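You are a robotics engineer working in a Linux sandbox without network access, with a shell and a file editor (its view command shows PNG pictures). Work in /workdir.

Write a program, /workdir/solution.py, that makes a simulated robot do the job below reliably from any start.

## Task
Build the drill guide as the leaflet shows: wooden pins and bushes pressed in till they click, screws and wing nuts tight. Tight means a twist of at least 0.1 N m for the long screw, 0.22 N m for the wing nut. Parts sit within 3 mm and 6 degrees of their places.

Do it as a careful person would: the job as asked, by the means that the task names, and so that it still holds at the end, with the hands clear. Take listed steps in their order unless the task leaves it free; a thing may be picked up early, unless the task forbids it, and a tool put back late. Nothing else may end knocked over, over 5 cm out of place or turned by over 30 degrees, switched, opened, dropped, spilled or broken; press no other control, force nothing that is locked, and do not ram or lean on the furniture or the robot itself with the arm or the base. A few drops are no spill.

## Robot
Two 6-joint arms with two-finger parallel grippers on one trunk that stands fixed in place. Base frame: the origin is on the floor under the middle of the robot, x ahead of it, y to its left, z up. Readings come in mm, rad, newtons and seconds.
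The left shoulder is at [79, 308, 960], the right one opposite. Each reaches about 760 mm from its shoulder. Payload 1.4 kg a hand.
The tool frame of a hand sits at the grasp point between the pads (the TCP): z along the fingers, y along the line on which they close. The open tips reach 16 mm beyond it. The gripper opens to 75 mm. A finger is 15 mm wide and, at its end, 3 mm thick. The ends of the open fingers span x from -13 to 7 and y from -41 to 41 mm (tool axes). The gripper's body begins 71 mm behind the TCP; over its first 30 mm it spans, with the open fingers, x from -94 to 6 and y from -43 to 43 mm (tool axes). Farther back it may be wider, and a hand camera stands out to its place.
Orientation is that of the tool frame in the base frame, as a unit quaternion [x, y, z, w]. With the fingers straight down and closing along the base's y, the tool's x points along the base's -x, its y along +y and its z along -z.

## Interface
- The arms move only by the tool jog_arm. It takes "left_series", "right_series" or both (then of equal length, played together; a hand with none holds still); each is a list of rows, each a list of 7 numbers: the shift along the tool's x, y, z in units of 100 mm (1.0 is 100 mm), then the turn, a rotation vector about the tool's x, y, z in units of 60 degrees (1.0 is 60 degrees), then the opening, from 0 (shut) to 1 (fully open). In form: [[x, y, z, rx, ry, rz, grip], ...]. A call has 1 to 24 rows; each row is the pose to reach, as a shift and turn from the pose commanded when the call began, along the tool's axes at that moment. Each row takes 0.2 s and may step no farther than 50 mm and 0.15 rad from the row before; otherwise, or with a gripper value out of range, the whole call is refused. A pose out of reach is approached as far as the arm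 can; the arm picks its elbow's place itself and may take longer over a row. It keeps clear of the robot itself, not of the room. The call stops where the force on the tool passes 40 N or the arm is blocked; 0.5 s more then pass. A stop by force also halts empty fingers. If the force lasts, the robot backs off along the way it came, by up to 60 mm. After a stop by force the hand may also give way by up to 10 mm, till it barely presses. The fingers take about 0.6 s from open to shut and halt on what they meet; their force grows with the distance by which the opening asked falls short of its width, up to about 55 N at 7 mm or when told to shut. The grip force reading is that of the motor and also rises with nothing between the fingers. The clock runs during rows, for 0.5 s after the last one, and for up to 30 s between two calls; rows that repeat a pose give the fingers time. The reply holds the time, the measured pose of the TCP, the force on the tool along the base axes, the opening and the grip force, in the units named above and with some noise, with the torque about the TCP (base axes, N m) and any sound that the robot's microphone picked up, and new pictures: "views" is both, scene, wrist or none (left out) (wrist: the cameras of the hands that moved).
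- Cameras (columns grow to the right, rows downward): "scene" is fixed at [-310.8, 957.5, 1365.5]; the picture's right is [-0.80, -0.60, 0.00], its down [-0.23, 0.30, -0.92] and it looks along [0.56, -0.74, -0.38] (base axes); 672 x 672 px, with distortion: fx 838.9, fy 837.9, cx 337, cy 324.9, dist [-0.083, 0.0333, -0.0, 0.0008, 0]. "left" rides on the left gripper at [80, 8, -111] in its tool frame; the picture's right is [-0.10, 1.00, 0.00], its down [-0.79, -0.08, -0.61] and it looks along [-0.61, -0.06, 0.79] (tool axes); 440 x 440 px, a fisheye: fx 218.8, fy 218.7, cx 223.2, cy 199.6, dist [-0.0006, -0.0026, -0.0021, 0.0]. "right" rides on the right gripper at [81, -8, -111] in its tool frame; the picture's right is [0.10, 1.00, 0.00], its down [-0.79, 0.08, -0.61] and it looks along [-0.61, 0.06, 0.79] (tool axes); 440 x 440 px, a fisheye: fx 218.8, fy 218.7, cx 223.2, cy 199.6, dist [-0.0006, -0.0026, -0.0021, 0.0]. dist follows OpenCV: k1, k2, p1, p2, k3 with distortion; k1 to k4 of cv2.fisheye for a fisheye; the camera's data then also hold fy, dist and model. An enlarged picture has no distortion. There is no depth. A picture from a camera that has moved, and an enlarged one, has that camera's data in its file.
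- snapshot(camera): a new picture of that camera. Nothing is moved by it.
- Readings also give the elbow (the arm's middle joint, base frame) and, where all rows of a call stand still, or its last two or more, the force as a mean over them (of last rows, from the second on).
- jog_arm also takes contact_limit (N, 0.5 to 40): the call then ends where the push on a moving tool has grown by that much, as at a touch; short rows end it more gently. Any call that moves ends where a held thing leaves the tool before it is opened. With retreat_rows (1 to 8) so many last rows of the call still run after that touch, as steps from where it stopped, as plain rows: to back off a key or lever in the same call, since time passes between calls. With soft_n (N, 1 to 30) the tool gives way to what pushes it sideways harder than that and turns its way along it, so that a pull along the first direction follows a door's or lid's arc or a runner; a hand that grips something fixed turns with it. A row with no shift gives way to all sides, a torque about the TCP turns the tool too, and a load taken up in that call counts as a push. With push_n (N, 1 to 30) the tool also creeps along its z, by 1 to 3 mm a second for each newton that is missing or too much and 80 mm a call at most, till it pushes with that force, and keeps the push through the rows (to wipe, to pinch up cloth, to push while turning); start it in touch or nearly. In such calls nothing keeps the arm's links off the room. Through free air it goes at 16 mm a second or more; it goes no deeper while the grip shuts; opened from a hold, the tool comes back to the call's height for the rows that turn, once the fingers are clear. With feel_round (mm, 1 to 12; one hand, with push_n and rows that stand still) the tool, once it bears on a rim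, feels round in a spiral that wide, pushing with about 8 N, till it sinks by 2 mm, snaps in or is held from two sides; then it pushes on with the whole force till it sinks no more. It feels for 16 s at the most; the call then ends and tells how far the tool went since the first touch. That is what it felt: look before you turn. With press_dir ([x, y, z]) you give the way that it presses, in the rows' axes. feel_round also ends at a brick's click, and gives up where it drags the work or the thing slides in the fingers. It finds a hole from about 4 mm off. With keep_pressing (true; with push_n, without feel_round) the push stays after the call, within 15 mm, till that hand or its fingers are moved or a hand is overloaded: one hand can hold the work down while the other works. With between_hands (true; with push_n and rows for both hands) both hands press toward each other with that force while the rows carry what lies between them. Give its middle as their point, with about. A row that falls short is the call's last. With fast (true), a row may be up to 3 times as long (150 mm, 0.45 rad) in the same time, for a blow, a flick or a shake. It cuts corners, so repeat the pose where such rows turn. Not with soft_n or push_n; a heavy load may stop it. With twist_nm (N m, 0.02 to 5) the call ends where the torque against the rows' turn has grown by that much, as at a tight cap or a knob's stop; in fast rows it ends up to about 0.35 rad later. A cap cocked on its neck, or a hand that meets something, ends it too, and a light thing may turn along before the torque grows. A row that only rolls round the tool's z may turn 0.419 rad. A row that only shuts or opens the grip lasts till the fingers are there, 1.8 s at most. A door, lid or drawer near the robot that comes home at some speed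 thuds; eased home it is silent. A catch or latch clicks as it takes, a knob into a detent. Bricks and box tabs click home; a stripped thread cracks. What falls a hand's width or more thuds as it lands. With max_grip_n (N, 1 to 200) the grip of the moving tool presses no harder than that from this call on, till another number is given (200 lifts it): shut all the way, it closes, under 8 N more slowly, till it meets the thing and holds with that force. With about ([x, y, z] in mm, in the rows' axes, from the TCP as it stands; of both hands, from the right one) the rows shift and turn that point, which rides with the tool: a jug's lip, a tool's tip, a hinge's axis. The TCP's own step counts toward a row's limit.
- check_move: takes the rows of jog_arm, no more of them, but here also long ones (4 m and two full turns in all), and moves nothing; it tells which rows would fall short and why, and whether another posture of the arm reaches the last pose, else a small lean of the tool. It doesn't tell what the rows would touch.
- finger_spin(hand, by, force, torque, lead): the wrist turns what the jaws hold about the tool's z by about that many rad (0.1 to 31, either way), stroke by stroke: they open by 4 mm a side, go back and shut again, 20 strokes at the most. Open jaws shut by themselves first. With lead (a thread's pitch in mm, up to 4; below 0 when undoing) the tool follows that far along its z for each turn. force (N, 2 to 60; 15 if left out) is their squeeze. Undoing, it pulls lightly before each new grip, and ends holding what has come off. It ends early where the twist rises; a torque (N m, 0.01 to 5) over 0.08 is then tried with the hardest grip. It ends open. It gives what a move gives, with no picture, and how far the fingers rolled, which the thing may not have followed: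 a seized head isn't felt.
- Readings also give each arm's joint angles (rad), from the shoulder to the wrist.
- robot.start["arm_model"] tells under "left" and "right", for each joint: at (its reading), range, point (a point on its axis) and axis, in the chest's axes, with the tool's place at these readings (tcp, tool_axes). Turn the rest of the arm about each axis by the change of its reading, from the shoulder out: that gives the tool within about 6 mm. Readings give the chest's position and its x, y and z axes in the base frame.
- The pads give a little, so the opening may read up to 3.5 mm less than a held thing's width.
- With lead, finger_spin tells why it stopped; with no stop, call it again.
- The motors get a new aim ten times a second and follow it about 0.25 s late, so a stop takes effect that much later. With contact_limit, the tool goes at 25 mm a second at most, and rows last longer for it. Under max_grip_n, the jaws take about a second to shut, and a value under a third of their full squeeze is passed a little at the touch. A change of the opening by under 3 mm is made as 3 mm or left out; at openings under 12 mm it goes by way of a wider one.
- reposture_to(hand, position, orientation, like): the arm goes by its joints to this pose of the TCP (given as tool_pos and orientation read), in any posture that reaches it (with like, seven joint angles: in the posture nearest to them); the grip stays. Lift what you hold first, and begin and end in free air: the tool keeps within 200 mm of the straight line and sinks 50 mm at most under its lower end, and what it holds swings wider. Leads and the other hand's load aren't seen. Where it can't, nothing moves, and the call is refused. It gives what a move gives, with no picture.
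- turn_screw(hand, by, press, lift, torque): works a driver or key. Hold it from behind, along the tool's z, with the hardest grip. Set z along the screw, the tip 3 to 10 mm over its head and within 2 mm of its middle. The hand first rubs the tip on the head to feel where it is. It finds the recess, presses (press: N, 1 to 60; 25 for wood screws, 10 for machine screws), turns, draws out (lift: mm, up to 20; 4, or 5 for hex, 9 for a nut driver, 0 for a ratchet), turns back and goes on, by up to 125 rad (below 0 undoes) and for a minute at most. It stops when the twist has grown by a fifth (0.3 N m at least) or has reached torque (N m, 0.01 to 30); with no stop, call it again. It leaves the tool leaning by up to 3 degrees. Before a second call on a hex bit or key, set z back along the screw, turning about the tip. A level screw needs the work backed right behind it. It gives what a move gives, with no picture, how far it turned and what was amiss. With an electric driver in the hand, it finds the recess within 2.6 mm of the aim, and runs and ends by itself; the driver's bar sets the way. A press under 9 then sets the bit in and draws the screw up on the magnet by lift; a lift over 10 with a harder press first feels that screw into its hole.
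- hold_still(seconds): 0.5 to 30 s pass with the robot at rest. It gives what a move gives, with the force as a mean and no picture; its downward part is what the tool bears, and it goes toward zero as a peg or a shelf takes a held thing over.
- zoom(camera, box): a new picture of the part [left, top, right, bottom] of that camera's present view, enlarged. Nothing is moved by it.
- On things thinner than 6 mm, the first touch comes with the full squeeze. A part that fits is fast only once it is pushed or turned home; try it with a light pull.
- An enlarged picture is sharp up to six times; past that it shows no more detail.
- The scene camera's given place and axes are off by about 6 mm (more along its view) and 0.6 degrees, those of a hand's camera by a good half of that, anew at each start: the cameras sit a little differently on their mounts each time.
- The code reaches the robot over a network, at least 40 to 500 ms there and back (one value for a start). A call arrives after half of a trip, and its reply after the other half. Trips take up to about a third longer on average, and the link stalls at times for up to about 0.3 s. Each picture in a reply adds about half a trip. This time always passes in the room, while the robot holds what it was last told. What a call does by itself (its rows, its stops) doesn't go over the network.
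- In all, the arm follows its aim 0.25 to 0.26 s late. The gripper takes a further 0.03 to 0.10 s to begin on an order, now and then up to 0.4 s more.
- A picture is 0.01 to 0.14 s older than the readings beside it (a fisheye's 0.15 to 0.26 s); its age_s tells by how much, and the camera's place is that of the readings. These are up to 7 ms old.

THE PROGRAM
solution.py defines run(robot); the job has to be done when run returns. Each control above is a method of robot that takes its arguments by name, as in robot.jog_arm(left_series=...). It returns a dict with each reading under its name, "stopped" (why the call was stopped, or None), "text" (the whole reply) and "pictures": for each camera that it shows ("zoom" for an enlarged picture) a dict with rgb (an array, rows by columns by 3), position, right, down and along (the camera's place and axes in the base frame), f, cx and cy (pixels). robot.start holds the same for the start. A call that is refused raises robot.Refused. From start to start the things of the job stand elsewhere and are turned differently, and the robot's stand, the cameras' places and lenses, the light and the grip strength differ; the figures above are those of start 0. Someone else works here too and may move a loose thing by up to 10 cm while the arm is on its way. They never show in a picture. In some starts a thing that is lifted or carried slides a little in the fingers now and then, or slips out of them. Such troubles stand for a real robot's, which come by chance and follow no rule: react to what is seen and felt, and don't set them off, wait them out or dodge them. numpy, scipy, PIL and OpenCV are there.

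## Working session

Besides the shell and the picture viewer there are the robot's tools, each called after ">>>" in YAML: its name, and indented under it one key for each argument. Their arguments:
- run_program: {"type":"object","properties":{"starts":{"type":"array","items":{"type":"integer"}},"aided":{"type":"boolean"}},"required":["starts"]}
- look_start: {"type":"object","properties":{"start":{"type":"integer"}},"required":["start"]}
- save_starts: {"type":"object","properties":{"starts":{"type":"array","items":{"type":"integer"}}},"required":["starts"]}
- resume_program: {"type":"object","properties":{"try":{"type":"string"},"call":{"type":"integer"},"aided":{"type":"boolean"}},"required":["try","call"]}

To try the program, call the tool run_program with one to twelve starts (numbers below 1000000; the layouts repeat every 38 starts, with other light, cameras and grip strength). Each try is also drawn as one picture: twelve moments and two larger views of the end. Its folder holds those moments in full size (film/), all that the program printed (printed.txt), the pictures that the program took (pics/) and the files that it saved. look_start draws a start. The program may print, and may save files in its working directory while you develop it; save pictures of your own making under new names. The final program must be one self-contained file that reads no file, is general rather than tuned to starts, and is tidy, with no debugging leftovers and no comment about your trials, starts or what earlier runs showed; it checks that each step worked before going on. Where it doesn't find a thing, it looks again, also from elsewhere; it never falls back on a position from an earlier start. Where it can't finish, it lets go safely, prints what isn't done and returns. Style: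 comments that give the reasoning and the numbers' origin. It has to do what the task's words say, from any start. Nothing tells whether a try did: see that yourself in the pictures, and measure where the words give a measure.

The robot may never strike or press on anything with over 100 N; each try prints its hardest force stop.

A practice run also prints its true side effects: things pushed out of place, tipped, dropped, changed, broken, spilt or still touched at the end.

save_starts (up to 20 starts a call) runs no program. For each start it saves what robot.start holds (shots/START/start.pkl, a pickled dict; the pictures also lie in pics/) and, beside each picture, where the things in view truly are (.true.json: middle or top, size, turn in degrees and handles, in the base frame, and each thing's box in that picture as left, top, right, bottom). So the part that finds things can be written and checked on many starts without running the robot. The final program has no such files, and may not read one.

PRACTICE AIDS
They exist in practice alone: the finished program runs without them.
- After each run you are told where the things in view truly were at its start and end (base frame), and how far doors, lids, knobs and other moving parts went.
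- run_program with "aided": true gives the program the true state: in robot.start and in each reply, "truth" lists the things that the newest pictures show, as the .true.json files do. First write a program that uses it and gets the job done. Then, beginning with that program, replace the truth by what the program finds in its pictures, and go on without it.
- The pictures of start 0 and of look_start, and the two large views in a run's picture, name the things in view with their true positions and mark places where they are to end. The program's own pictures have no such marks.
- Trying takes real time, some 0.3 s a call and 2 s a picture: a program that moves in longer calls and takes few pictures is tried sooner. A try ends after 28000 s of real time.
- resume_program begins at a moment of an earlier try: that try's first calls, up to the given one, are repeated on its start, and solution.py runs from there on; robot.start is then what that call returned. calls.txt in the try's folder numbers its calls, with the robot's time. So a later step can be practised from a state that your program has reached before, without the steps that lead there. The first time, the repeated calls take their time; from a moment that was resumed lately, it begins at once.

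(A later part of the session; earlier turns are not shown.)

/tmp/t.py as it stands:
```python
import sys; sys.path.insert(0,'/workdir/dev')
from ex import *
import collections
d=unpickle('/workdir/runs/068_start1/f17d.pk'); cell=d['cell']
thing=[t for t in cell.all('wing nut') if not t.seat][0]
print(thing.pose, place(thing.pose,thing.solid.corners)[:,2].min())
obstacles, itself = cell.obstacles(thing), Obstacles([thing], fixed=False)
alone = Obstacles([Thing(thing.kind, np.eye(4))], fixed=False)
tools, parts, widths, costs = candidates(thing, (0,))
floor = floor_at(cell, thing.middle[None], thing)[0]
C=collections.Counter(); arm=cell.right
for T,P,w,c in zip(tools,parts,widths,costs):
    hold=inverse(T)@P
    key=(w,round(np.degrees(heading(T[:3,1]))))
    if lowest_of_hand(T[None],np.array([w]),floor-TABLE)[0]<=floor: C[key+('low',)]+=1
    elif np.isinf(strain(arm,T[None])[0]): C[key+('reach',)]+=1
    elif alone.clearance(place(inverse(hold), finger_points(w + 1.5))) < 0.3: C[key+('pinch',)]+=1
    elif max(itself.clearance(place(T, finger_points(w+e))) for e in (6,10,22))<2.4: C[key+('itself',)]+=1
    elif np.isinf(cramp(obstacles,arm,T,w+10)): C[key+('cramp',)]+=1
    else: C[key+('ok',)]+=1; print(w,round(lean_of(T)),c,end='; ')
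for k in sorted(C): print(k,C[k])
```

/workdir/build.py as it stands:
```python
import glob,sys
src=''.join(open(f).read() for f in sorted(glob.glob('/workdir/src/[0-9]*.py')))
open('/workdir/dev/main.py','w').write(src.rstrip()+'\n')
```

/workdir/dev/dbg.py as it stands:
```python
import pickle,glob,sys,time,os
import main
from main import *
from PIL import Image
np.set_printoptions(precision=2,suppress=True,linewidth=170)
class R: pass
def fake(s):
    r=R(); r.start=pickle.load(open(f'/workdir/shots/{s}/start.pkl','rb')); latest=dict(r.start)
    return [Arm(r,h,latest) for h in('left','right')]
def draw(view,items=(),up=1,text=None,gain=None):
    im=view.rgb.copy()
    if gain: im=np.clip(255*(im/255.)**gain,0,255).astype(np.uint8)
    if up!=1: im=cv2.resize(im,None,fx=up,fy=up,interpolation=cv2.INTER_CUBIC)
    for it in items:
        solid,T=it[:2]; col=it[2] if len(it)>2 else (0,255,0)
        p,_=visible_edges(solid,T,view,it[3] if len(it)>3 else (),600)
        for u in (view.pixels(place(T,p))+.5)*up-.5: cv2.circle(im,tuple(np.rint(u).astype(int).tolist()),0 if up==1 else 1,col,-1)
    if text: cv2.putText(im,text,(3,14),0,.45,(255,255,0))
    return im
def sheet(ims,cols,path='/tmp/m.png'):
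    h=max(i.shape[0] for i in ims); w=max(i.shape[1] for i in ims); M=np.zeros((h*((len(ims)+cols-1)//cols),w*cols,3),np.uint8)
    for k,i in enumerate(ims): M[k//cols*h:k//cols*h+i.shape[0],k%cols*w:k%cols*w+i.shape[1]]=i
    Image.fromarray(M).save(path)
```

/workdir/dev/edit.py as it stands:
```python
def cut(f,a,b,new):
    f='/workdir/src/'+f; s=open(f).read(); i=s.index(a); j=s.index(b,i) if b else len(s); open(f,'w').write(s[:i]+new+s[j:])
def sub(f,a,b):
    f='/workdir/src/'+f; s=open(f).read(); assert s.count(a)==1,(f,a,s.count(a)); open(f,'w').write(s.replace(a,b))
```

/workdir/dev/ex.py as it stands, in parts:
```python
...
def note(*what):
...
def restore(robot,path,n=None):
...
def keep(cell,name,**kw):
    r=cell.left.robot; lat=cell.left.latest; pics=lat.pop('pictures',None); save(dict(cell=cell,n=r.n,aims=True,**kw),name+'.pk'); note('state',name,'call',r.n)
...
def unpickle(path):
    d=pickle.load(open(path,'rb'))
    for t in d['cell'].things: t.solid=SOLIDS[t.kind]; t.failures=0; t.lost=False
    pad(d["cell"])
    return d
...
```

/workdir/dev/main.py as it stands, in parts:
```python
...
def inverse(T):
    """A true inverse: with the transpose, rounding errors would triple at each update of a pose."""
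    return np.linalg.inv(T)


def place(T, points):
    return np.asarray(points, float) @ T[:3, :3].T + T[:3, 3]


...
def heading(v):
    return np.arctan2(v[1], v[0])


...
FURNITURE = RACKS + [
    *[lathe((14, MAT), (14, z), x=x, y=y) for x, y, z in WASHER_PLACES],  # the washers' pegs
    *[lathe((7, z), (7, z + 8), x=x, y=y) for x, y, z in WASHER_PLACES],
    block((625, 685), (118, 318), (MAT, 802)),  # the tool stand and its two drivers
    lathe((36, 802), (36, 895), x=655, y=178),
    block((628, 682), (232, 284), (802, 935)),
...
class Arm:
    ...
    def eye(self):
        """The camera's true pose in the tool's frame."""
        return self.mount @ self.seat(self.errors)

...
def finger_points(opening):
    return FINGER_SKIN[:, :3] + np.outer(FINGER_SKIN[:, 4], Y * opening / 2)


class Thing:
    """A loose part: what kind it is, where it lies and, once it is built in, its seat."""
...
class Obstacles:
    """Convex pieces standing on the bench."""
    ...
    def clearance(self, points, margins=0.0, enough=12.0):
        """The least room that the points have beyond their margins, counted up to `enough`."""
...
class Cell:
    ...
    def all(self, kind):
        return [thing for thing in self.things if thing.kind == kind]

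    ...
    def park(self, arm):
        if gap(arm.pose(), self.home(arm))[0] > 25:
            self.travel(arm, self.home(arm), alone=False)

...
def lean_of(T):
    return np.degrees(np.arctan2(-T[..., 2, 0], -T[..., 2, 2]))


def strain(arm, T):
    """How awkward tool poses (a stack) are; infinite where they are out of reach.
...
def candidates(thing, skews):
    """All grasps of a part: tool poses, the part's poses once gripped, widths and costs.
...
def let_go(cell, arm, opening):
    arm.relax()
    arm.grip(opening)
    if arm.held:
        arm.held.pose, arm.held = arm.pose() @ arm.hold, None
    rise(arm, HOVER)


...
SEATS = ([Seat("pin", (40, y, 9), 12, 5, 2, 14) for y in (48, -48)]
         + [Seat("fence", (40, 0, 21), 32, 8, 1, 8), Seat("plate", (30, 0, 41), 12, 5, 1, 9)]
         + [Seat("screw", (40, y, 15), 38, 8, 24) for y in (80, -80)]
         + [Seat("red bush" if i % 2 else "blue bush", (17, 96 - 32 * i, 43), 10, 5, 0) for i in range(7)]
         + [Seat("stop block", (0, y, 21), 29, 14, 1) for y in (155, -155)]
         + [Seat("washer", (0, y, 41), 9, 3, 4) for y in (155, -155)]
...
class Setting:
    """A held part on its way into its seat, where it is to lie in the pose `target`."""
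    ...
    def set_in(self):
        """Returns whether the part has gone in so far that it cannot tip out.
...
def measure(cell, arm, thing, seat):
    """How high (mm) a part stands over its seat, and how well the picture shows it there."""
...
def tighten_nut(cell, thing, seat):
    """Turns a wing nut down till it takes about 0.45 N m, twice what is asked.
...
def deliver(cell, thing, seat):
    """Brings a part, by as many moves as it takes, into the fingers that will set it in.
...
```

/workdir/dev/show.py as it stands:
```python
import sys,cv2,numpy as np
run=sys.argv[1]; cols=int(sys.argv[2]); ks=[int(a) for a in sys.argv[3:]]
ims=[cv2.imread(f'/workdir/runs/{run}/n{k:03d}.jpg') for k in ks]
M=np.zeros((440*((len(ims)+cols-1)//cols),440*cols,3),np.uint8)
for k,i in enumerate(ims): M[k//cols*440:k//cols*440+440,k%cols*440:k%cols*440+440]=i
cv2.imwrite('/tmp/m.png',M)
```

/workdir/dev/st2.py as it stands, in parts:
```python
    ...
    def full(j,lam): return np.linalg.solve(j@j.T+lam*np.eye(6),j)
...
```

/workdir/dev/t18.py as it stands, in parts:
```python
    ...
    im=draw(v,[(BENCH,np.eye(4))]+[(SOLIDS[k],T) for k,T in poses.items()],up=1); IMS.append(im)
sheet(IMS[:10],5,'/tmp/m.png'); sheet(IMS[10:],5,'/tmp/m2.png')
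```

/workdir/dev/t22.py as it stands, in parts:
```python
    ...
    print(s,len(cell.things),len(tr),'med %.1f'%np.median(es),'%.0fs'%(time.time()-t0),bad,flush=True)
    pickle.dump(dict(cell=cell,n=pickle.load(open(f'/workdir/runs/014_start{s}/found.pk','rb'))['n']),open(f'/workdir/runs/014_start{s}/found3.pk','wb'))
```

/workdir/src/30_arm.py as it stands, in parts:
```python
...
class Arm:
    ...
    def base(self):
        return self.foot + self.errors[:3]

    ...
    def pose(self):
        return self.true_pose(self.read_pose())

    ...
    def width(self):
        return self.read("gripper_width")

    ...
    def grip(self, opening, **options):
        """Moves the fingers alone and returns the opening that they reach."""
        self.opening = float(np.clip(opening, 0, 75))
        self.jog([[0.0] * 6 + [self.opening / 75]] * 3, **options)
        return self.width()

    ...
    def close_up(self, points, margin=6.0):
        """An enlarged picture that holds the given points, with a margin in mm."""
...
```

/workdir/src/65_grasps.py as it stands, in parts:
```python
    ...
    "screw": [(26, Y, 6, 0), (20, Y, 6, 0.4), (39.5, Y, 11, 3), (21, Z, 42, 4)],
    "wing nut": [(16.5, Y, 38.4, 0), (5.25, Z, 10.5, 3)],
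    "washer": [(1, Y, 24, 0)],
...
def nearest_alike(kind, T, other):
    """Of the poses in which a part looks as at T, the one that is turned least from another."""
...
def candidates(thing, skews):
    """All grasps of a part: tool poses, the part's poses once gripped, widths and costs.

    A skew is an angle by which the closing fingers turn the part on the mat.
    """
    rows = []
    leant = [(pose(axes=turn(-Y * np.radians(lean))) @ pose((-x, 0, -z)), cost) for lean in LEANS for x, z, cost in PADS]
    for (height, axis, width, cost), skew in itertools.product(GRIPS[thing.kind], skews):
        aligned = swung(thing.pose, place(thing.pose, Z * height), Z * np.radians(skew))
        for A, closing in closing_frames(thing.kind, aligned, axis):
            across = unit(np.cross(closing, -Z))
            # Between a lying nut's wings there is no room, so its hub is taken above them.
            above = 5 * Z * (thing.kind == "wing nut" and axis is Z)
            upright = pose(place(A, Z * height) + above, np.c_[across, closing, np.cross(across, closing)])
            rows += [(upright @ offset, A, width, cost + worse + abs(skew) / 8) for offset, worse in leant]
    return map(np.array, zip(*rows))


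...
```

```bash
cd /workdir && cat src/55_survey.py; sed -n '/^def mosaic/,$p' src/40_views.py; grep -n "^class Trouble" -A16 src/*.py | cut -d- -f3-; cat dev/t22.py | head -24
```

```text
# ======================================================================================
# The survey: where the arms stand, and how their readings are off
# ======================================================================================

# Hand poses (x, y, z, yaw, lean) that between them see all the mat from some 200 mm, and
# that spread each joint over the angles at which it will work.
VIEWPOINTS = {
    "left": [(410, 330, 850, 15, 0), (500, 340, 850, -10, 22), (440, 228, 830, 90, -28), (440, 190, 870, 75, 25),
             (505, 200, 845, 0, 18), (400, 228, 825, 0, 48), (400, 170, 850, -10, -5), (470, 200, 825, -60, 45),
             (440, 200, 880, -95, -25), (510, 70, 850, -20, 20), (400, 20, 850, -25, 5), (430, -30, 825, -110, -25),
             (450, 40, 870, -80, 30), (470, -20, 870, -35, 22), (560, -40, 825, -40, 35)],
    "right": [(400, -470, 850, -15, 0), (520, -460, 850, 0, 20), (480, -420, 825, -10, 45), (515, -340, 850, 10, 15),
              (400, -330, 850, 15, 0), (400, -250, 825, 0, 48), (440, -170, 880, -70, 30), (440, -150, 830, -90, -28),
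              (400, -200, 880, 80, -15), (560, -200, 825, 20, 35), (530, -160, 870, 5, 30), (410, -90, 860, 30, 5),
              (450, -20, 870, 25, 20), (400, 60, 870, 55, 10), (440, 200, 830, 70, 35)],
}


def adjust(arms, sightings, poses):
    """Fits the arms' errors, and the flat poses of the loose things, to all sightings at once.

    A sighting is (view, name, points, pixels, normals, weights): points of the thing `name`
    (one in `poses`, the "bench" or the "hand") were seen at these pixels, measured along the
    normals. The spread of the errors is the prior. Returns the median miss in pixels.
    """
    size = len(ERROR_SPREAD)
    first = {key: i * size for i, key in enumerate(arms)}
    first.update({name: len(arms) * size + 3 * i for i, name in enumerate(poses)})
    prior = np.diag(np.r_[np.ones(len(arms) * size), np.full(3 * len(poses), 1e-6)])
    for i in range(2 * len(arms) - 2):  # both arms stand on one trunk: their feet shift alike, within 8 mm
        prior[np.ix_([i, size + i], [i, size + i])] += (ERROR_SPREAD[i] / 8) ** 2 * np.array([[1, -1], [-1, 1]])
    nudges = [flat_pose(*step[:2], 0, step[2] / 100) for step in 0.001 * np.eye(3)]
    for _ in range(8):
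        errors = np.concatenate([arm.errors / ERROR_SPREAD for arm in arms] + [np.zeros(3 * len(poses))])
        normal_matrix, gradient, misses, cameras = prior.copy(), prior @ errors, [], {}
        for view, name, points, pixels, normals, weights in sightings:
            if view not in cameras:
                varied = view.arm.errors + 0.001 * np.eye(size + 1, size, -1) * ERROR_SPREAD
                cameras[view] = [inverse((np.eye(4) if name == "hand" else view.arm.flange(view.q, view.torques, e))
                                         @ view.arm.mount @ view.arm.seat(e)) for e in varied]
            T = poses.get(name, np.eye(4))
            variants = [back @ T for back in cameras[view]] + [cameras[view][0] @ T @ nudge for nudge in nudges]
            miss, *others = (((project(view.lens, place(V, points)) - pixels) * normals).sum(1) for V in variants)
            slope = np.zeros((len(miss), len(prior)))
            slope[:, first[view.arm]:first[view.arm] + size] = (others[:size] - miss).T / 0.001
            if name in poses:
                slope[:, first[name]:first[name] + 3] = (others[size:] - miss).T / 0.001
            trust = weights / np.sqrt(1 + (miss / 0.5) ** 2)  # a far miss is likely a mismatch
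            normal_matrix += slope.T * trust @ slope
            gradient += slope.T * trust @ miss
            misses.append(miss)
        change = -np.linalg.solve(normal_matrix, gradient)
        for arm in arms:
            arm.errors = arm.errors + change[first[arm]:first[arm] + size] * ERROR_SPREAD
        for name in poses:
            x, y, yaw = change[first[name]:first[name] + 3]
            poses[name] = poses[name] @ flat_pose(x, y, 0, yaw / 100)
    return np.median(abs(np.concatenate(misses)))


def hole_sighting(view, name, holes, pixels):
    """Hole centres as a sighting: each is measured across and down the picture."""
    return (view, name, np.repeat(holes, 2, 0), np.repeat(pixels, 2, 0),
            np.tile(np.eye(2), (len(holes), 1)), np.full(2 * len(holes), 4.0))


def find_bench(cell):
    """Looks for the racks from above all tall things; that tells roughly where the arms stand."""
    arm = cell.left
    for x, y in ((400, 230), (440, 300), (350, 130), (440, 130), (350, 350)):
        arm.follow(arm.line(pose((x, y, 965), hand_axes(0, 3)), 40), wait=3)
        view = arm.snapshot()
        found = find_pattern(view, dark_spots(view), RACK_HOLES, RACK_HOLES[0, 2], 7, yaw_limit=0.5)
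        if found:
            adjust([arm], [hole_sighting(view, "bench", *found[1:])], {})
            cell.right.errors[:2] = arm.errors[:2]
            return
    raise Trouble("the racks are nowhere to be seen")


def commonest(poses):
    """The pose that most of the others agree with."""
    return max(poses, key=lambda A: sum(gap(A, B)[0] < 25 and gap(A, B)[1] < 0.2 for B in poses))


def find_slab(views, kind):
    """The rough pose of the board (pale wood) or the fence (dark wood), from a plan of its colour."""
    solid = SOLIDS[kind]
    red, green, blue = cv2.GaussianBlur(mosaic(views, MAT + 20)[0], (0, 0), 1.5).transpose(2, 0, 1)
    if kind == "board":
        likely = (red - blue > 0.12) & (red - green < 0.3) & (green > 0.1)
    else:
        likely = (red - green > 0.12) & (red - green < 0.65) & (green < 0.05)
    likely = cv2.resize((likely & (PLAN_Y < 330)).astype(np.float32), None, fx=0.5, fy=0.5, interpolation=cv2.INTER_AREA)
    x, y = np.mgrid[-200:201:2, -200:201:2]
    best = []
    for yaw in np.radians(np.arange(-45, 45, 1.5)):
        beyond = np.maximum(abs(x * np.cos(yaw) + y * np.sin(yaw)) - solid.high[0],
                            abs(y * np.cos(yaw) - x * np.sin(yaw)) - solid.high[1])
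        template = np.where(beyond < 0, 1, np.where(beyond < 14, -0.8, 0)).astype(np.float32)
        score = cv2.filter2D(likely, -1, template, borderType=cv2.BORDER_CONSTANT) / (beyond < 0).sum()
        i, j = np.unravel_index(score.argmax(), score.shape)
        best.append((score[i, j], PLAN_X[2 * i], PLAN_Y[2 * j], MAT, yaw))
    return flat_pose(*max(best)[1:]) if max(best)[0] > 0.3 else None


def edge_sightings(view, poses, rough):
    """Matches the edges of all big things. rough: first shift the whole scene onto the picture."""
    solids = {"bench": (BENCH, np.eye(4)), **{name: (SOLIDS[name], T) for name, T in poses.items()}}
    offset = np.eye(4)
    if rough:
        scene = Solid.joined(solids.values())
        scene.middle = view.eye + 180 * view.pose[:3, 2]
        offset = search(scene, [offset], [view], grid(24, 2, *view.pose[:3, :2].T), most=400)[0]
        offset = fit(scene, offset, [view], freedom(4 * np.eye(3), 0.02 * np.eye(3)), 4)[0]
    sightings = []
    for name, (solid, T) in solids.items():
        cover = [(other, offset @ there) for other, there in solids.values() if other is not solid]
        points, normals = visible_edges(solid, offset @ T, view, cover, 400)
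        near = view.scale(place(T, points)) > 0.6
        points, normals = points[near], normals[near]
        if len(points) >= 8:
            pixels = view.pixels(place(offset @ T, points))
            way, worth = nearest_edges(view, pixels, normals, 1.5)
            sightings.append((view, name, points, pixels + way[:, None] * normals, normals, 0.7 * worth ** 2))
    return sightings


def finger_sightings(arm):
    """The fingertips at two openings: the known way between them tells how far off they are."""
    sightings, offset = [], np.eye(4)
    for opening in (14, 45, 75):
        # Their rounded corners make the tips look shorter than they are.
        tips = Solid([piece - (0.7, 0, 2.5) for piece in finger_pieces(arm.grip(opening))[::3]], spacing=0.6)
        tips.samples = tips.samples[tips.samples[:, 2] > -6]
        view = arm.close_up(place(arm.pose(), tips.samples[:, :3]), 8)
        T = search(tips, [view.tool @ offset], [view], grid(2 if sightings else 10, 0.7, *view.pose[:3, :2].T), None)[0]
        T, support = fit(tips, T, [view], freedom(4 * np.eye(3)), 2, None)
        if support < 0.4:
            raise Trouble(f"the {arm.name} camera does not show its fingertips")
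        offset = inverse(view.tool) @ T
        points, normals = visible_edges(tips, T, view, None)
        pixels = view.pixels(place(T, points))
        way, worth = nearest_edges(view, pixels, normals, 1.5)
        sightings.append((view, "hand", points, pixels + way[:, None] * normals, normals, worth ** 2))
    return sightings


def survey(cell):
    """Takes pictures all over the mat, and of the fingertips against the pale board."""
    find_bench(cell)
    views, fingers = [], []
    for arm in cell.arms:
        for viewpoint in VIEWPOINTS[arm.name]:
            T = cell.viewpoint(arm, *viewpoint)
            if T is not None:
                cell.travel(arm, T)
                views.append(arm.snapshot())
        cell.travel(arm, cell.viewpoint(arm, 500, 60 * arm.side - 112, 850, -25 * arm.side, 15))
        fingers += finger_sightings(arm)
    return views, fingers


def calibrate(cell, views, fingers):
    """Calibrates both arms: first on the patterns of holes, then on all edges of the big things.

    Returns the poses of board, fence and plate.
    """
    sightings, plates = [], []
    for view in views:
        spots = dark_spots(view)
        racks = find_pattern(view, spots, RACK_HOLES, RACK_HOLES[0, 2], 7, yaw_limit=0.3)
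        plate = find_pattern(view, spots, PLATE_HOLES, MAT + 12, 9)
        if racks and np.linalg.norm(place(racks[0], RACK_HOLES[5, :3]) - RACK_HOLES[5, :3]) < 60:
            sightings.append(hole_sighting(view, "bench", *racks[1:]))
        if plate:
            sightings.append(hole_sighting(view, "plate", *plate[1:]))
            plates.append(plate[0])
    poses = {"plate": commonest(plates)} if plates else {}
    adjust(cell.arms, sightings + fingers, poses)
    for view in views:
        view.update()
    for kind in ("board", "fence"):
        T = find_slab(views, kind)
        if T is not None:
            guesses = [T @ flat_pose(0, 0, 0, yaw) for yaw in np.radians(np.arange(-5, 5.1, 1))]
            T = search(SOLIDS[kind], guesses, views, grid(16, 2), most=200)[0]
            poses[kind] = fit(SOLIDS[kind], T, views, freedom((5 * X, 5 * Y), (0.03 * Z,)), 3)[0]
    for rough in (True, True, False, False):
        sightings = [sighting for view in views for sighting in edge_sightings(view, poses, rough)]
        miss = adjust(cell.arms, sightings + fingers, poses)
        for view in views:
            view.update()
    return poses, miss, sightings


def mosaic(views, z, known=()):
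    """One plan from many pictures, each cell from those that show it best.

    The known pieces are left out. Returns the plan and which of its cells are seen at all.
    """
    total, weights = 0, 1e-9
    for view in views:
        colour, detail = plan_view(view, z)
        stretch = [(view.eye[2] - z) / np.clip(view.eye[2] - corners[:, 2:], 30, view.eye[2] - z) for corners in known]
        detail = detail * (distance_plan([view.eye + (corners - view.eye) * s for corners, s in zip(known, stretch)]) > 3)
        total, weights = total + colour * detail[..., None] ** 6, weights + detail ** 6
    return total / weights[..., None], weights > 0.3 ** 6


src/10_geometry.py:19:class Trouble(Exception):
    """A step did not work out; the text says what was seen or felt."""


class Lost(Trouble):
    """A part is not where it is thought to be."""

    def __init__(self, thing, how):
        super().__init__(f"the {thing.kind} {how}")
        thing.lost = True


def note(*what):  # DEV
    pass  # DEV


def unit(v):
# find_parts on the saved surveys against the truth
import sys; sys.path.insert(0,'/workdir/dev')
from ex import *
import os,json,glob
OFF={0:(0,0),1:(-100,0),2:(100,-50),3:(0,100),4:(-100,50),5:(0,100),6:(-100,0),7:(0,-50),8:(0,50),9:(0,-50),10:(-50,-50),11:(-50,100),12:(50,100),13:(100,100),14:(50,0),15:(-100,50),16:(50,0),17:(-50,50),18:(50,100),19:(-100,100)}
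NAMES={'stop block':'stop block','blue drill bush':'blue bush','red drill bush':'red bush','index pin':'index pin','wing nut':'wing nut','long screw':'screw'}
def truth(s):
    out={}
    for f in glob.glob(f'/workdir/shots/{s}/pics/*.true.json'):
        for t in json.load(open(f))['things']:
            if t['name'] in NAMES: out[tuple(np.round(t['centre']))]=(NAMES[t['name']],np.array(t['centre'])-(*OFF[s],0),t.get('tilt'))
    return list(out.values())
if __name__=='__main__':
  for s in map(int,sys.argv[1:]):
    f=f'/workdir/runs/014_start{s}/cal3.pk'
    if not os.path.exists(f):
        d=pickle.load(open(f'/workdir/runs/014_start{s}/survey.pk','rb')); cell,views,fingers=d['cell'],d['views'],d['fingers']; pad(cell)
        fingers=[(v,n,p-(.7,0,1.5),*r) for v,n,p,*r in fingers]
        poses,miss,_=calibrate(cell,views,fingers)
        for v in views: v.field=None
        pickle.dump((cell,views,poses),open(f,'wb'))
    cell,views,poses=pickle.load(open(f,'rb')); t0=time.time()
    cell.things=[Thing(k,T) for k,T in poses.items()]
    cell.things+=[Thing('pin',pose(p)) for p in PIN_PLACES]+[Thing('washer',pose(p)) for p in WASHER_PLACES]
```

```bash
cd /workdir && cat > /tmp/e.py <<'EOF'
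import sys; sys.path.insert(0,'/workdir/dev')
from edit import *
sub('65_grasps.py','(5.25, Z, 10.5, 3)]','(6.4, Z, 12.8, 3)]')
EOF
python /tmp/e.py && python build.py && OMP_NUM_THREADS=1 python /tmp/t.py | cut -c1-400; cat > /tmp/t2.py <<'EOF'
import sys; sys.path.insert(0,'/workdir/dev')
from ex import *
ims=[]
for s in (0,1,2,4,5,6,7,13,14,17,18,19):
    cell=unpickle(f'/workdir/runs/014_start{s}/found3.pk')['cell']
    im=np.full((400,930,3),255,np.uint8); px=lambda P: np.int32(np.c_[350-P[:,1],690-P[:,0]])
    cv2.rectangle(im,(12,0),(912,370),(200,200,200),1)
    for p in FURNITURE[:-1]: cv2.polylines(im,[cv2.convexHull(px(p))],True,(150,150,150),2)
    for t in cell.things:
        c={'blue bush':(255,0,0),'red bush':(0,0,255),'stop block':(0,0,180),'index pin':(0,200,200),'wing nut':(200,0,200),'screw':(0,140,0)}.get(t.kind,(0,0,0))
        for p in t.solid.parts: cv2.polylines(im,[cv2.convexHull(px(place(t.pose,p)))],True,c,2)
    cv2.putText(im,f's{s} {cell.left.base()[:2].round()}',(380,40),0,1,(0,0,0),2); ims.append(cv2.resize(im,None,fx=.55,fy=.55,interpolation=cv2.INTER_AREA))
cv2.imwrite('/tmp/m.png',np.vstack([np.hstack(ims[i:i+3]) for i in range(0,12,3)]))
EOF
python /tmp/t2.py
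```

```text
[[  -0.3    1.     0.1  574.9]
 [  -0.1    0.1   -1.  -480. ]
 [  -1.    -0.3    0.1  748.6]
 [   0.     0.     0.     1. ]] 740.7491379018029
(np.float64(12.8), -85, 'low') 24
(np.float64(12.8), -85, 'reach') 252
(np.float64(12.8), 95, 'low') 24
(np.float64(12.8), 95, 'pinch') 180
(np.float64(12.8), 95, 'reach') 72
(np.float64(38.4), -177, 'cramp') 4
(np.float64(38.4), -177, 'low') 272
(np.float64(38.4), 3, 'low') 272
(np.float64(38.4), 3, 'reach') 4
```

View /tmp/m.png

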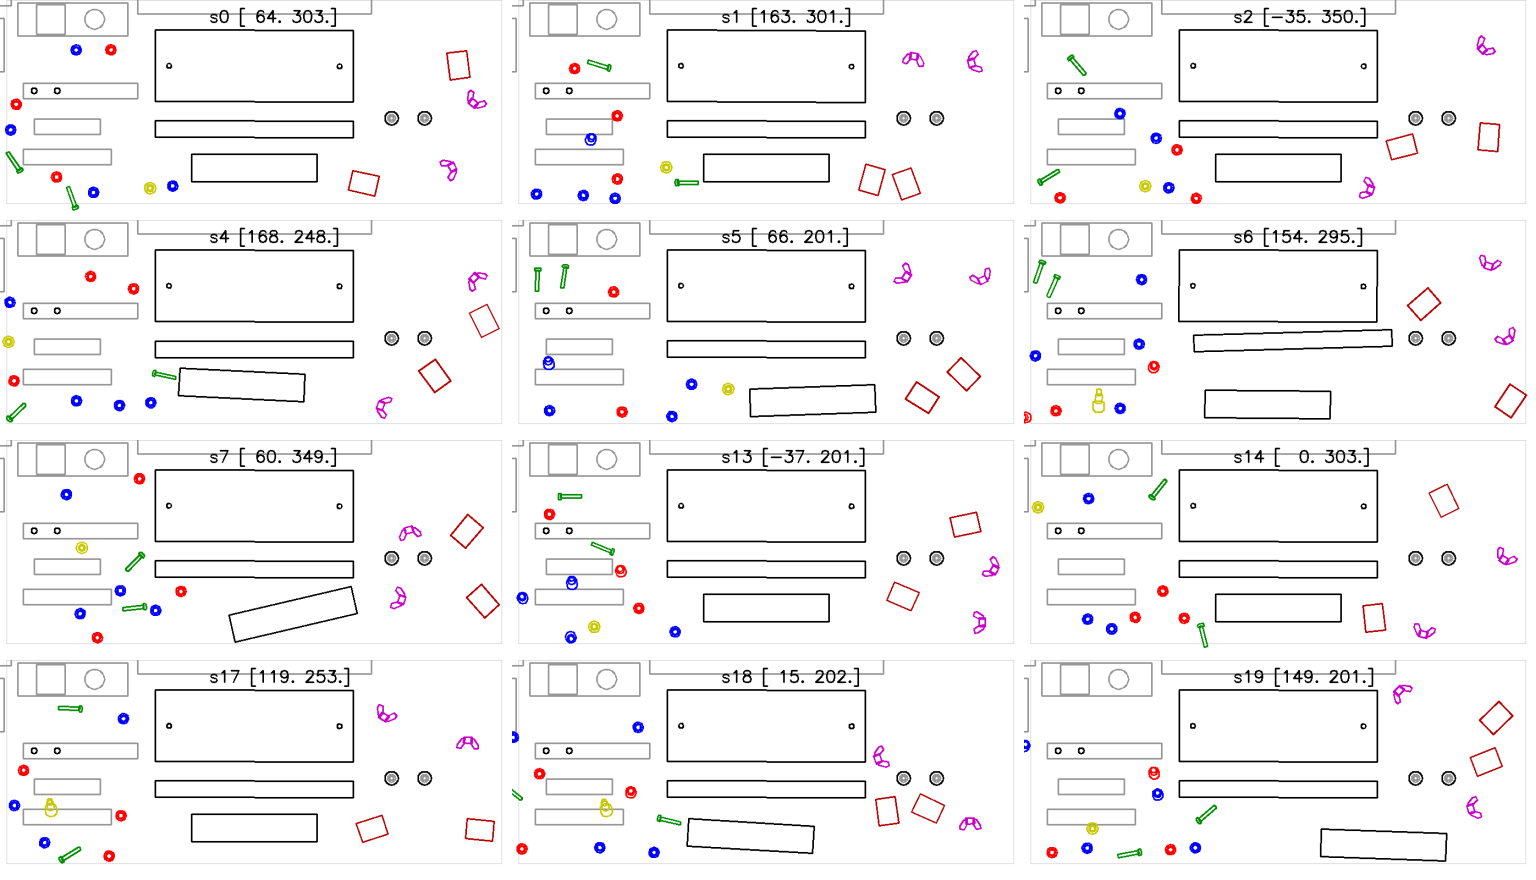

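```bash
cd /workdir && cat > /tmp/t3.py <<'EOF'
import sys; sys.path.insert(0,'/workdir/dev')
from ex import *
d=unpickle('/workdir/runs/068_start1/f17d.pk'); cell=d['cell']
thing=[t for t in cell.all('wing nut') if not t.seat][0]
alone = Obstacles([Thing(thing.kind, np.eye(4))], fixed=False)
tools, parts, widths, costs = candidates(thing, (0,))
n=0
for T,P,w,c in zip(tools,parts,widths,costs):
    hold=inverse(T)@P
    if w<20 and heading(T[:3,1])>0 and np.isfinite(strain(cell.right,T[None])[0]) and n<200:
        pts=place(inverse(hold), finger_points(w + 1.5)); cl=np.array([alone.clearance(p[None]) for p in pts[pts[:,2]<30][::1]]) if n%25==0 else None
        if cl is not None: print(round(lean_of(T)),c,cl.min(),pts[pts[:,2]<30][cl.argmin()],T[:3,3])
        n+=1
EOF
OMP_NUM_THREADS=1 python /tmp/t3.py
```

```text
-9 3.0 0.22734809362420982 [ 1.5  4.5 -0.2] [ 577.  -485.1  764.1]
15 3.3 0.22734809362420982 [-3.5  5.2 -0.2] [ 572.2 -485.3  766.3]
39 3.6 0.22734809362409614 [ 0.1 -0.5 -0.2] [ 569.2 -485.6  766.6]
51 3.6 -1.697758743023344 [ -0.2 -13.9  18.8] [ 563.4 -486.7  760.8]
-9 4.2 0.22734809362409703 [ 2.5  3.3 -0.2] [ 581.9 -484.3  768.3]
15 4.2 -1.60552518666177 [ 0.1 10.3 14.1] [ 568.1 -485.5  767.8]
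42 3.0 -0.05325460223535705 [ 1.8  9.1 14.1] [ 568.8 -486.1  761.6]
54 3.3 -0.7457099482867773 [ 1.2 10.7 14.1] [ 565.4 -486.4  761.5]
```

```bash
cd /workdir && cat > /tmp/e.py <<'EOF'
import sys; sys.path.insert(0,'/workdir/dev')
from edit import *
sub('65_grasps.py','(6.4, Z, 12.8, 3)]','(5.75, Z, 11.5, 3)]')
sub('65_grasps.py','''            above = 5 * Z * (thing.kind == "wing nut" and axis is Z)
            upright = pose(place(A, Z * height) + above, np.c_[across, closing, np.cross(across, closing)])
''','''            above = pose(-5 * Z * (thing.kind == "wing nut" and axis is Z))
            upright = pose(place(A, Z * height), np.c_[across, closing, np.cross(across, closing)]) @ above
''')
EOF
python /tmp/e.py && python build.py && OMP_NUM_THREADS=1 python /tmp/t.py | cut -c1-300;  cat > solution.py <<'EOF'
import sys; sys.path.insert(0,'/workdir/dev')
from ex import *
def run(robot):
    cell,r,d=restore(robot,'/workdir/runs/068_start1/f17d.pk')
    STATE['quiet']=('slide','push','state','pressed','lower','high','work','in hand')
    board=cell.all('board')[0]
    for i in (18,19):
        seat=SEATS[i]; t=[t for t in cell.all(seat.kind) if not t.seat][0]
        arm,target=deliver(cell,t,seat); keep(cell,f'f{i}a')
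        ok=Setting(cell,arm,seat,target).set_in(); print('SET',ok)
        if not ok: return
        let_go(cell,arm,arm.width()+12); t.seat=seat; t.pose=nearest_alike(t.kind,board.pose@seat.local,t.pose); keep(cell,f'f{i}b')
        if i==18: print('TIGHT',tighten_nut(cell,t,seat))
        else: print('HIGH',measure(cell,arm,t,seat))
        keep(cell,f'f{i}c')
    for a in cell.arms: cell.park(a)
EOF
```

```text
[[  -0.3    1.     0.1  574.9]
 [  -0.1    0.1   -1.  -480. ]
 [  -1.    -0.3    0.1  748.6]
 [   0.     0.     0.     1. ]] 740.7491379018029
11.5 -9 3.6; 11.5 -9 4.2; 11.5 -3 3.6; 11.5 -3 4.2; 11.5 3 3.6; 11.5 3 4.2; 11.5 9 3.0; 11.5 9 3.3; 11.5 9 3.6; 11.5 9 4.2; 11.5 15 3.0; 11.5 15 3.6; 11.5 15 4.2; 11.5 21 3.0; 11.5 21 3.6; 11.5 21 4.2; 11.5 27 3.3; 11.5 27 3.6; 11.5 27 4.2; 11.5 33 3.3; 11.5 33 3.6; 11.5 33 4.2; 11.5 39 3.6; 11.5 39
(np.float64(11.5), -85, 'reach') 252
(np.float64(11.5), 95, 'cramp') 2
(np.float64(11.5), 95, 'low') 24
(np.float64(11.5), 95, 'ok') 70
(np.float64(11.5), 95, 'pinch') 108
(np.float64(11.5), 95, 'reach') 72
(np.float64(38.4), -177, 'cramp') 4
(np.float64(38.4), -177, 'low') 272
(np.float64(38.4), 3, 'low') 272
(np.float64(38.4), 3, 'reach') 4
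```

>>> resume_program:
  try: "068_start1"
  call: 1888

```text
start 1: the program crashed; ended at 3377 s after 34 calls; force stops 0; side effects: none; picture: runs/069_start1/film.png
truly, at the start (base frame, mm): guide fence middle [355.0, -112.0, 752.0], turned -90.0 degrees; bush plate middle [285.0, -112.0, 748.0], turned -90.0 degrees; stop block middle [263.0, -304.0, 752.0], turned 74.0 degrees; wide washer middle [375.0, -362.0, 753.0], turned -90.0 degrees; stop block middle [256.0, -367.0, 752.0], turned 109.0 degrees; wide washer middle [375.0, -422.0, 753.0], turned -90.0 degrees; index pin middle [286.0, 70.0, 762.0], turned 119.0 degrees; blue drill bush middle [235.0, 220.0, 752.0], turned -147.0 degrees; red drill bush middle [265.0, 158.0, 752.0], turned 107.0 degrees; blue drill bush middle [332.0, 207.0, 753.0], turned -84.0 degrees; red drill bush middle [465.0, 236.0, 752.0], turned 31.0 degrees; blue drill bush middle [237.0, 305.0, 752.0], turned 131.0 degrees; red drill bush middle [379.0, 158.0, 752.0], turned 106.0 degrees; blue drill bush middle [230.0, 162.0, 752.0], turned 78.0 degrees; locating pin middle [425.0, 288.0, 764.0], turned -90.0 degrees; long screw middle [260.0, 34.0, 746.0], turned -19.0 degrees
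truly, at the end (base frame, mm): guide fence middle [510.0, -111.0, 773.0], turned -91.0 degrees; bush plate middle [500.0, -111.0, 789.0], turned -90.0 degrees; stop block middle [473.0, 44.0, 773.0], turned 89.0 degrees; wide washer middle [473.0, 44.0, 784.0], turned -90.0 degrees; stop block middle [468.0, -266.0, 773.0], turned -90.0 degrees; wide washer middle [468.0, -265.0, 784.0], turned 7.0 degrees; index pin middle [293.0, 92.0, 750.0], turned 150.0 degrees; blue drill bush middle [487.0, -143.0, 795.0], turned -85.0 degrees; red drill bush middle [487.0, -175.0, 795.0], turned 13.0 degrees; blue drill bush middle [487.0, -207.0, 795.0], turned -176.0 degrees; red drill bush middle [487.0, -111.0, 795.0], turned -30.0 degrees; blue drill bush middle [488.0, -15.0, 795.0], turned 34.0 degrees; red drill bush middle [488.0, -47.0, 795.0], turned 13.0 degrees; blue drill bush middle [488.0, -79.0, 795.0], turned -103.0 degrees; long screw middle [511.0, -31.0, 778.0], turned 83.0 degrees; wing nut middle [530.0, -378.0, 749.0], turned 75.0 degrees
[1888] plan wing nut [ 575.9 -490.3  749.7] 84 [(13.6, 'r', 9, False)]
[1892] look wing nut 0.67 [-2.2 -2.1  1.1] 84.69 #0
[1900] grip 9.20 11.50 [0.1 0.7 1.3] [-3.6 -2.1 -2.5]
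[1910] plan wing nut [ 566.8 -377.5  749.9] 90 [(14.2, 'r', 54, True), (10.2, 'r', -21, False)]
[1913] look wing nut 0.64 [-2.5 -0.5  0.1] 89.68 #2
[1918] grip 0.00 38.40 [ 0.2  0.6 -0.1] [ 0.3  1.8 -1.2]
[1920] plan wing nut [ 564.4 -378.   750. ] 90 [(15.8, 'r', 54, True), (8.5, 'r', -27, False)]
[1922] look wing nut 0.12 [ 3.6  2.7 -0.1] 90.19 #3
Traceback (most recent call last):
  File "solution.py", line 9, in run
    arm,target=deliver(cell,t,seat); keep(cell,f'f{i}a')
               ~~~~~~~^^^^^^^^^^^^^
  File "/workdir/dev/main.py", line 2215, in deliver
    if take(cell, thing, grasp):
       ~~~~^^^^^^^^^^^^^^^^^^^^
  File "/workdir/dev/main.py", line 1705, in take
    raise Lost(thing, "is not where it was seen")
main.Lost: the wing nut is not where it was seen
```

```bash
cd /workdir && python dev/show.py 069_start1 4 0 1 2 3; grep -E "^19(0[5-9]|1[0-9]|2[0-2])|NOTE" runs/069_start1/log.txt | cut -c1-175 | tail -32
```

```text
  NOTE [1900] grip 9.20 11.50 [0.1 0.7 1.3] [-3.6 -2.1 -2.5]
  NOTE [1903] in hand wing nut 0.77 [ 3.7 -2.5 -2.3] [ 0.   0.7 -2.8] #1
  NOTE [1904] lower [ 1.3  0.4 -1.4] 0.00
1905 jog_arm r n=2 [1.0, 0.5, 2.9, -0.1, -0.1, 0.0, 0.0] {} -> t=3321.7 p=[462.3, -370.0, 770.2] F=[0.8, -0.3, -1.1] T=[0.06, 0.04, 0.01] w=9.2/54.6 {"right joints allow a tur
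  NOTE [1905] lower [-0.2  0.8 -0.7] -0.20
1906 jog_arm r n=2 [1.8, 0.2, 2.4, -0.1, 0.1, -0.0, 0.0] {} -> t=3322.8 p=[462.7, -369.7, 769.1] F=[-0.4, 0.2, 0.5] T=[0.01, 0.02, 0.04] w=9.2/54.8 {"right joints allow a turn
  NOTE [1906] lower [-0.6  0.5  0.4] 1.20
1907 jog_arm r n=2 [1.9, -0.1, 2.3, -0.0, 0.1, -0.0, 0.0] {} -> t=3323.8 p=[463.5, -369.7, 767.6] F=[0.5, 0.8, 2.6] T=[0.03, 0.08, -0.01] w=9.2/55.0 {"right joints allow a tur
  NOTE [1907] lower [-1.4  0.5  1.9] 3.30
1908 jog_arm r n=3 [-3.4, -0.7, -2.4, 0.0, -0.3, 0.1, 0.0] {} -> t=3325.0 p=[463.5, -369.9, 767.8] F=[0.0, -0.6, -0.2] T=[0.0, -0.01, -0.03] w=9.2/55.1 {"right joints allow a 
1909 jog_arm r n=3 [0.0, 0.0, 0.0, 0.0, 0.0, 0.0, 23.5] {} -> t=3326.4 p=[463.9, -369.7, 768.0] F=[-1.1, 0.6, 0.1] T=[0.0, -0.03, 0.04] w=23.1/0.0 {"right joints allow a turn 
1910 jog_arm r n=7 [-9.8, 1.2, -16.0, 0.0, 0.0, -0.0, 23.5] {} -> t=3328.5 p=[461.7, -370.5, 781.9] F=[-1.0, -0.2, -0.7] T=[-0.01, -0.05, 0.01] w=23.1/0.0 {"right joints allow
  NOTE [1910] plan wing nut [ 566.8 -377.5  749.9] 90 [(14.2, 'r', 54, True), (10.2, 'r', -21, False)]
1911 jog_arm r n=24 [-8.8, -19.6, 4.8, 7.8, 37.1, 92.2, 48.4] {} -> t=3350.9 p=[462.5, -392.0, 787.0] F=[0.0, 0.5, 0.7] T=[-0.04, 0.03, 0.01] w=48.2/0.0 {"right joints allow a
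1912 jog_arm r n=1 [0.0, 0.0, 0.0, -0.0, -0.0, -0.0, 48.4] {} -> t=3351.7 p=[462.5, -392.0, 787.0] F=[-0.6, 0.3, 1.5] T=[-0.05, 0.05, 0.02] w=48.2/0.1 {"right joints allow a t
1913 zoom r
  NOTE [1913] look wing nut 0.64 [-2.5 -0.5  0.1] 89.68 #2
1914 jog_arm r n=6 [-8.3, -2.4, 16.0, 0.9, -0.6, 2.0, 48.4] {} -> t=3354.3 p=[461.0, -391.6, 769.3] F=[-1.4, 0.8, 0.8] T=[0.04, 0.0, 0.02] w=48.2/0.1 {"right joints allow a tu
1915 jog_arm r n=3 [-0.8, -0.4, -0.3, 0.1, -0.1, 0.1, 48.4] {} -> t=3355.5 p=[460.5, -391.9, 769.0] F=[-1.5, 0.6, 0.4] T=[0.04, -0.05, 0.01] w=48.2/0.0 {"right joints allow a 
  NOTE [1915] lower [-0.4 -0.3 -4.7] 0.00
1916 jog_arm r n=2 [-1.4, -0.1, 2.7, 0.0, -0.1, 0.0, 48.4] {} -> t=3356.8 p=[460.2, -391.9, 766.8] F=[0.0, 0.5, 0.6] T=[0.04, 0.01, -0.01] w=48.2/0.0 {"right joints allow a tu
  NOTE [1916] lower [-0.1 -0.3 -2.5] 0.10
1917 jog_arm r n=2 [-1.3, 0.0, 2.7, -0.0, -0.0, 0.0, 48.4] {} -> t=3357.8 p=[460.7, -392.4, 764.4] F=[0.7, 0.0, 0.7] T=[0.02, 0.02, -0.03] w=48.2/0.1 {"right joints allow a tu
  NOTE [1917] lower [-0.6  0.2 -0.1] 0.10
1918 jog_arm r n=3 [0.0, 0.0, 0.0, 0.0, 0.0, 0.0, 0.0] {} -> t=3359.3 p=[462.2, -393.5, 765.7] F=[-0.1, 0.9, 1.2] T=[0.03, -0.06, 0.0] w=0.0/41.7 {"right joints allow a turn a
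  NOTE [1918] grip 0.00 38.40 [ 0.2  0.6 -0.1] [ 0.3  1.8 -1.2]
1919 jog_arm r n=3 [0.0, 0.0, 0.0, 0.0, 0.0, 0.0, 48.4] {} -> t=3360.9 p=[460.8, -393.7, 764.1] F=[0.7, -0.2, 1.7] T=[0.05, -0.01, -0.01] w=48.5/0.0 {"right joints allow a tur
1920 jog_arm r n=7 [8.1, 1.9, -19.2, -0.4, 0.1, -0.1, 48.4] {} -> t=3363.1 p=[458.9, -391.8, 778.1] F=[-0.9, 0.5, -1.0] T=[0.0, -0.03, 0.01] w=48.5/0.0 {"right joints allow a 
  NOTE [1920] plan wing nut [ 564.4 -378.   750. ] 90 [(15.8, 'r', 54, True), (8.5, 'r', -27, False)]
1921 jog_arm r n=4 [0.0, -1.8, -3.0, 0.4, 6.6, -0.0, 48.4] {} -> t=3376.6 p=[460.2, -393.1, 787.4] F=[-0.3, 0.4, 0.1] T=[-0.03, 0.04, -0.02] w=48.5/0.0 {"right joints allow a 
1922 zoom r
  NOTE [1922] look wing nut 0.12 [ 3.6  2.7 -0.1] 90.19 #3
```

View /tmp/m.png

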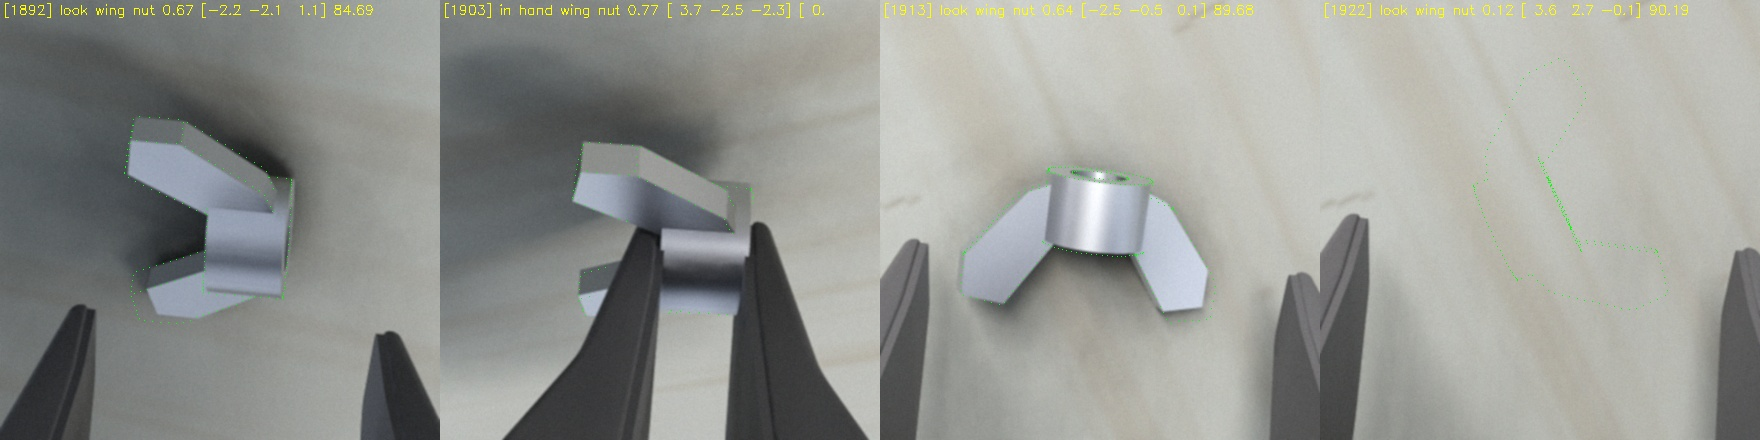

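```bash
cd /workdir && cat > solution.py <<'EOF'
import sys; sys.path.insert(0,'/workdir/dev')
from ex import *
def run(robot):
    cell,r,d=restore(robot,'/workdir/runs/068_start1/f17d.pk',1917)
    arm=cell.right; arm.opening=48.4
    print(lean_of(arm.pose()),arm.pose()[2,1],place(arm.pose(),finger_points(40))[:,2].min())
    pic=lambda s: note(s,arm.width(),(arm.close_up(place(arm.pose(),12*Z),26),))
    pic('open')
    for w in (42,38.5,35,30):
        arm.grip(w); pic(str(w))
EOF
```

```text
(no output)
```

>>> resume_program:
  try: "069_start1"
  call: 1917

```text
start 1: the program ran to its end; ended at 3366 s after 11 calls; force stops 0; side effects: jig nut1 is still touched; picture: runs/070_start1/film.png
truly, at the start (base frame, mm): guide fence middle [355.0, -112.0, 752.0], turned -90.0 degrees; bush plate middle [285.0, -112.0, 748.0], turned -90.0 degrees; stop block middle [263.0, -304.0, 752.0], turned 74.0 degrees; wide washer middle [375.0, -362.0, 753.0], turned -90.0 degrees; stop block middle [256.0, -367.0, 752.0], turned 109.0 degrees; wide washer middle [375.0, -422.0, 753.0], turned -90.0 degrees; index pin middle [286.0, 70.0, 762.0], turned 119.0 degrees; blue drill bush middle [235.0, 220.0, 752.0], turned -147.0 degrees; red drill bush middle [265.0, 158.0, 752.0], turned 107.0 degrees; blue drill bush middle [332.0, 207.0, 753.0], turned -84.0 degrees; red drill bush middle [465.0, 236.0, 752.0], turned 31.0 degrees; blue drill bush middle [237.0, 305.0, 752.0], turned 131.0 degrees; red drill bush middle [379.0, 158.0, 752.0], turned 106.0 degrees; blue drill bush middle [230.0, 162.0, 752.0], turned 78.0 degrees; locating pin middle [425.0, 288.0, 764.0], turned -90.0 degrees; long screw middle [260.0, 34.0, 746.0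], turned -19.0 degrees
truly, at the end (base frame, mm): guide fence middle [510.0, -111.0, 773.0], turned -91.0 degrees; bush plate middle [500.0, -111.0, 789.0], turned -90.0 degrees; stop block middle [473.0, 44.0, 773.0], turned 89.0 degrees; wide washer middle [473.0, 44.0, 784.0], turned -91.0 degrees; stop block middle [468.0, -266.0, 773.0], turned -90.0 degrees; wide washer middle [468.0, -265.0, 784.0], turned 7.0 degrees; index pin middle [293.0, 92.0, 750.0], turned 150.0 degrees; blue drill bush middle [487.0, -143.0, 795.0], turned -85.0 degrees; red drill bush middle [487.0, -175.0, 795.0], turned 13.0 degrees; blue drill bush middle [487.0, -207.0, 795.0], turned -176.0 degrees; red drill bush middle [487.0, -111.0, 795.0], turned -30.0 degrees; blue drill bush middle [488.0, -15.0, 795.0], turned 34.0 degrees; red drill bush middle [488.0, -47.0, 795.0], turned 13.0 degrees; blue drill bush middle [488.0, -79.0, 795.0], turned -103.0 degrees; long screw middle [511.0, -31.0, 778.0], turned 83.0 degrees; wing nut middle [471.0, -378.0, 755.0], turned -35.0 degrees
-20.497456240345464 -0.025347526521616846 744.0808147112226
[1920] open 48.20 #0
[1922] 42 42.20 #1
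[1924] 38.5 38.30 #2
[1926] 35 34.30 #3
[1928] 30 30.40 #4
```

```bash
cd /workdir && python dev/show.py 070_start1 4 0 2 3 4
```

```text
(no output)
```

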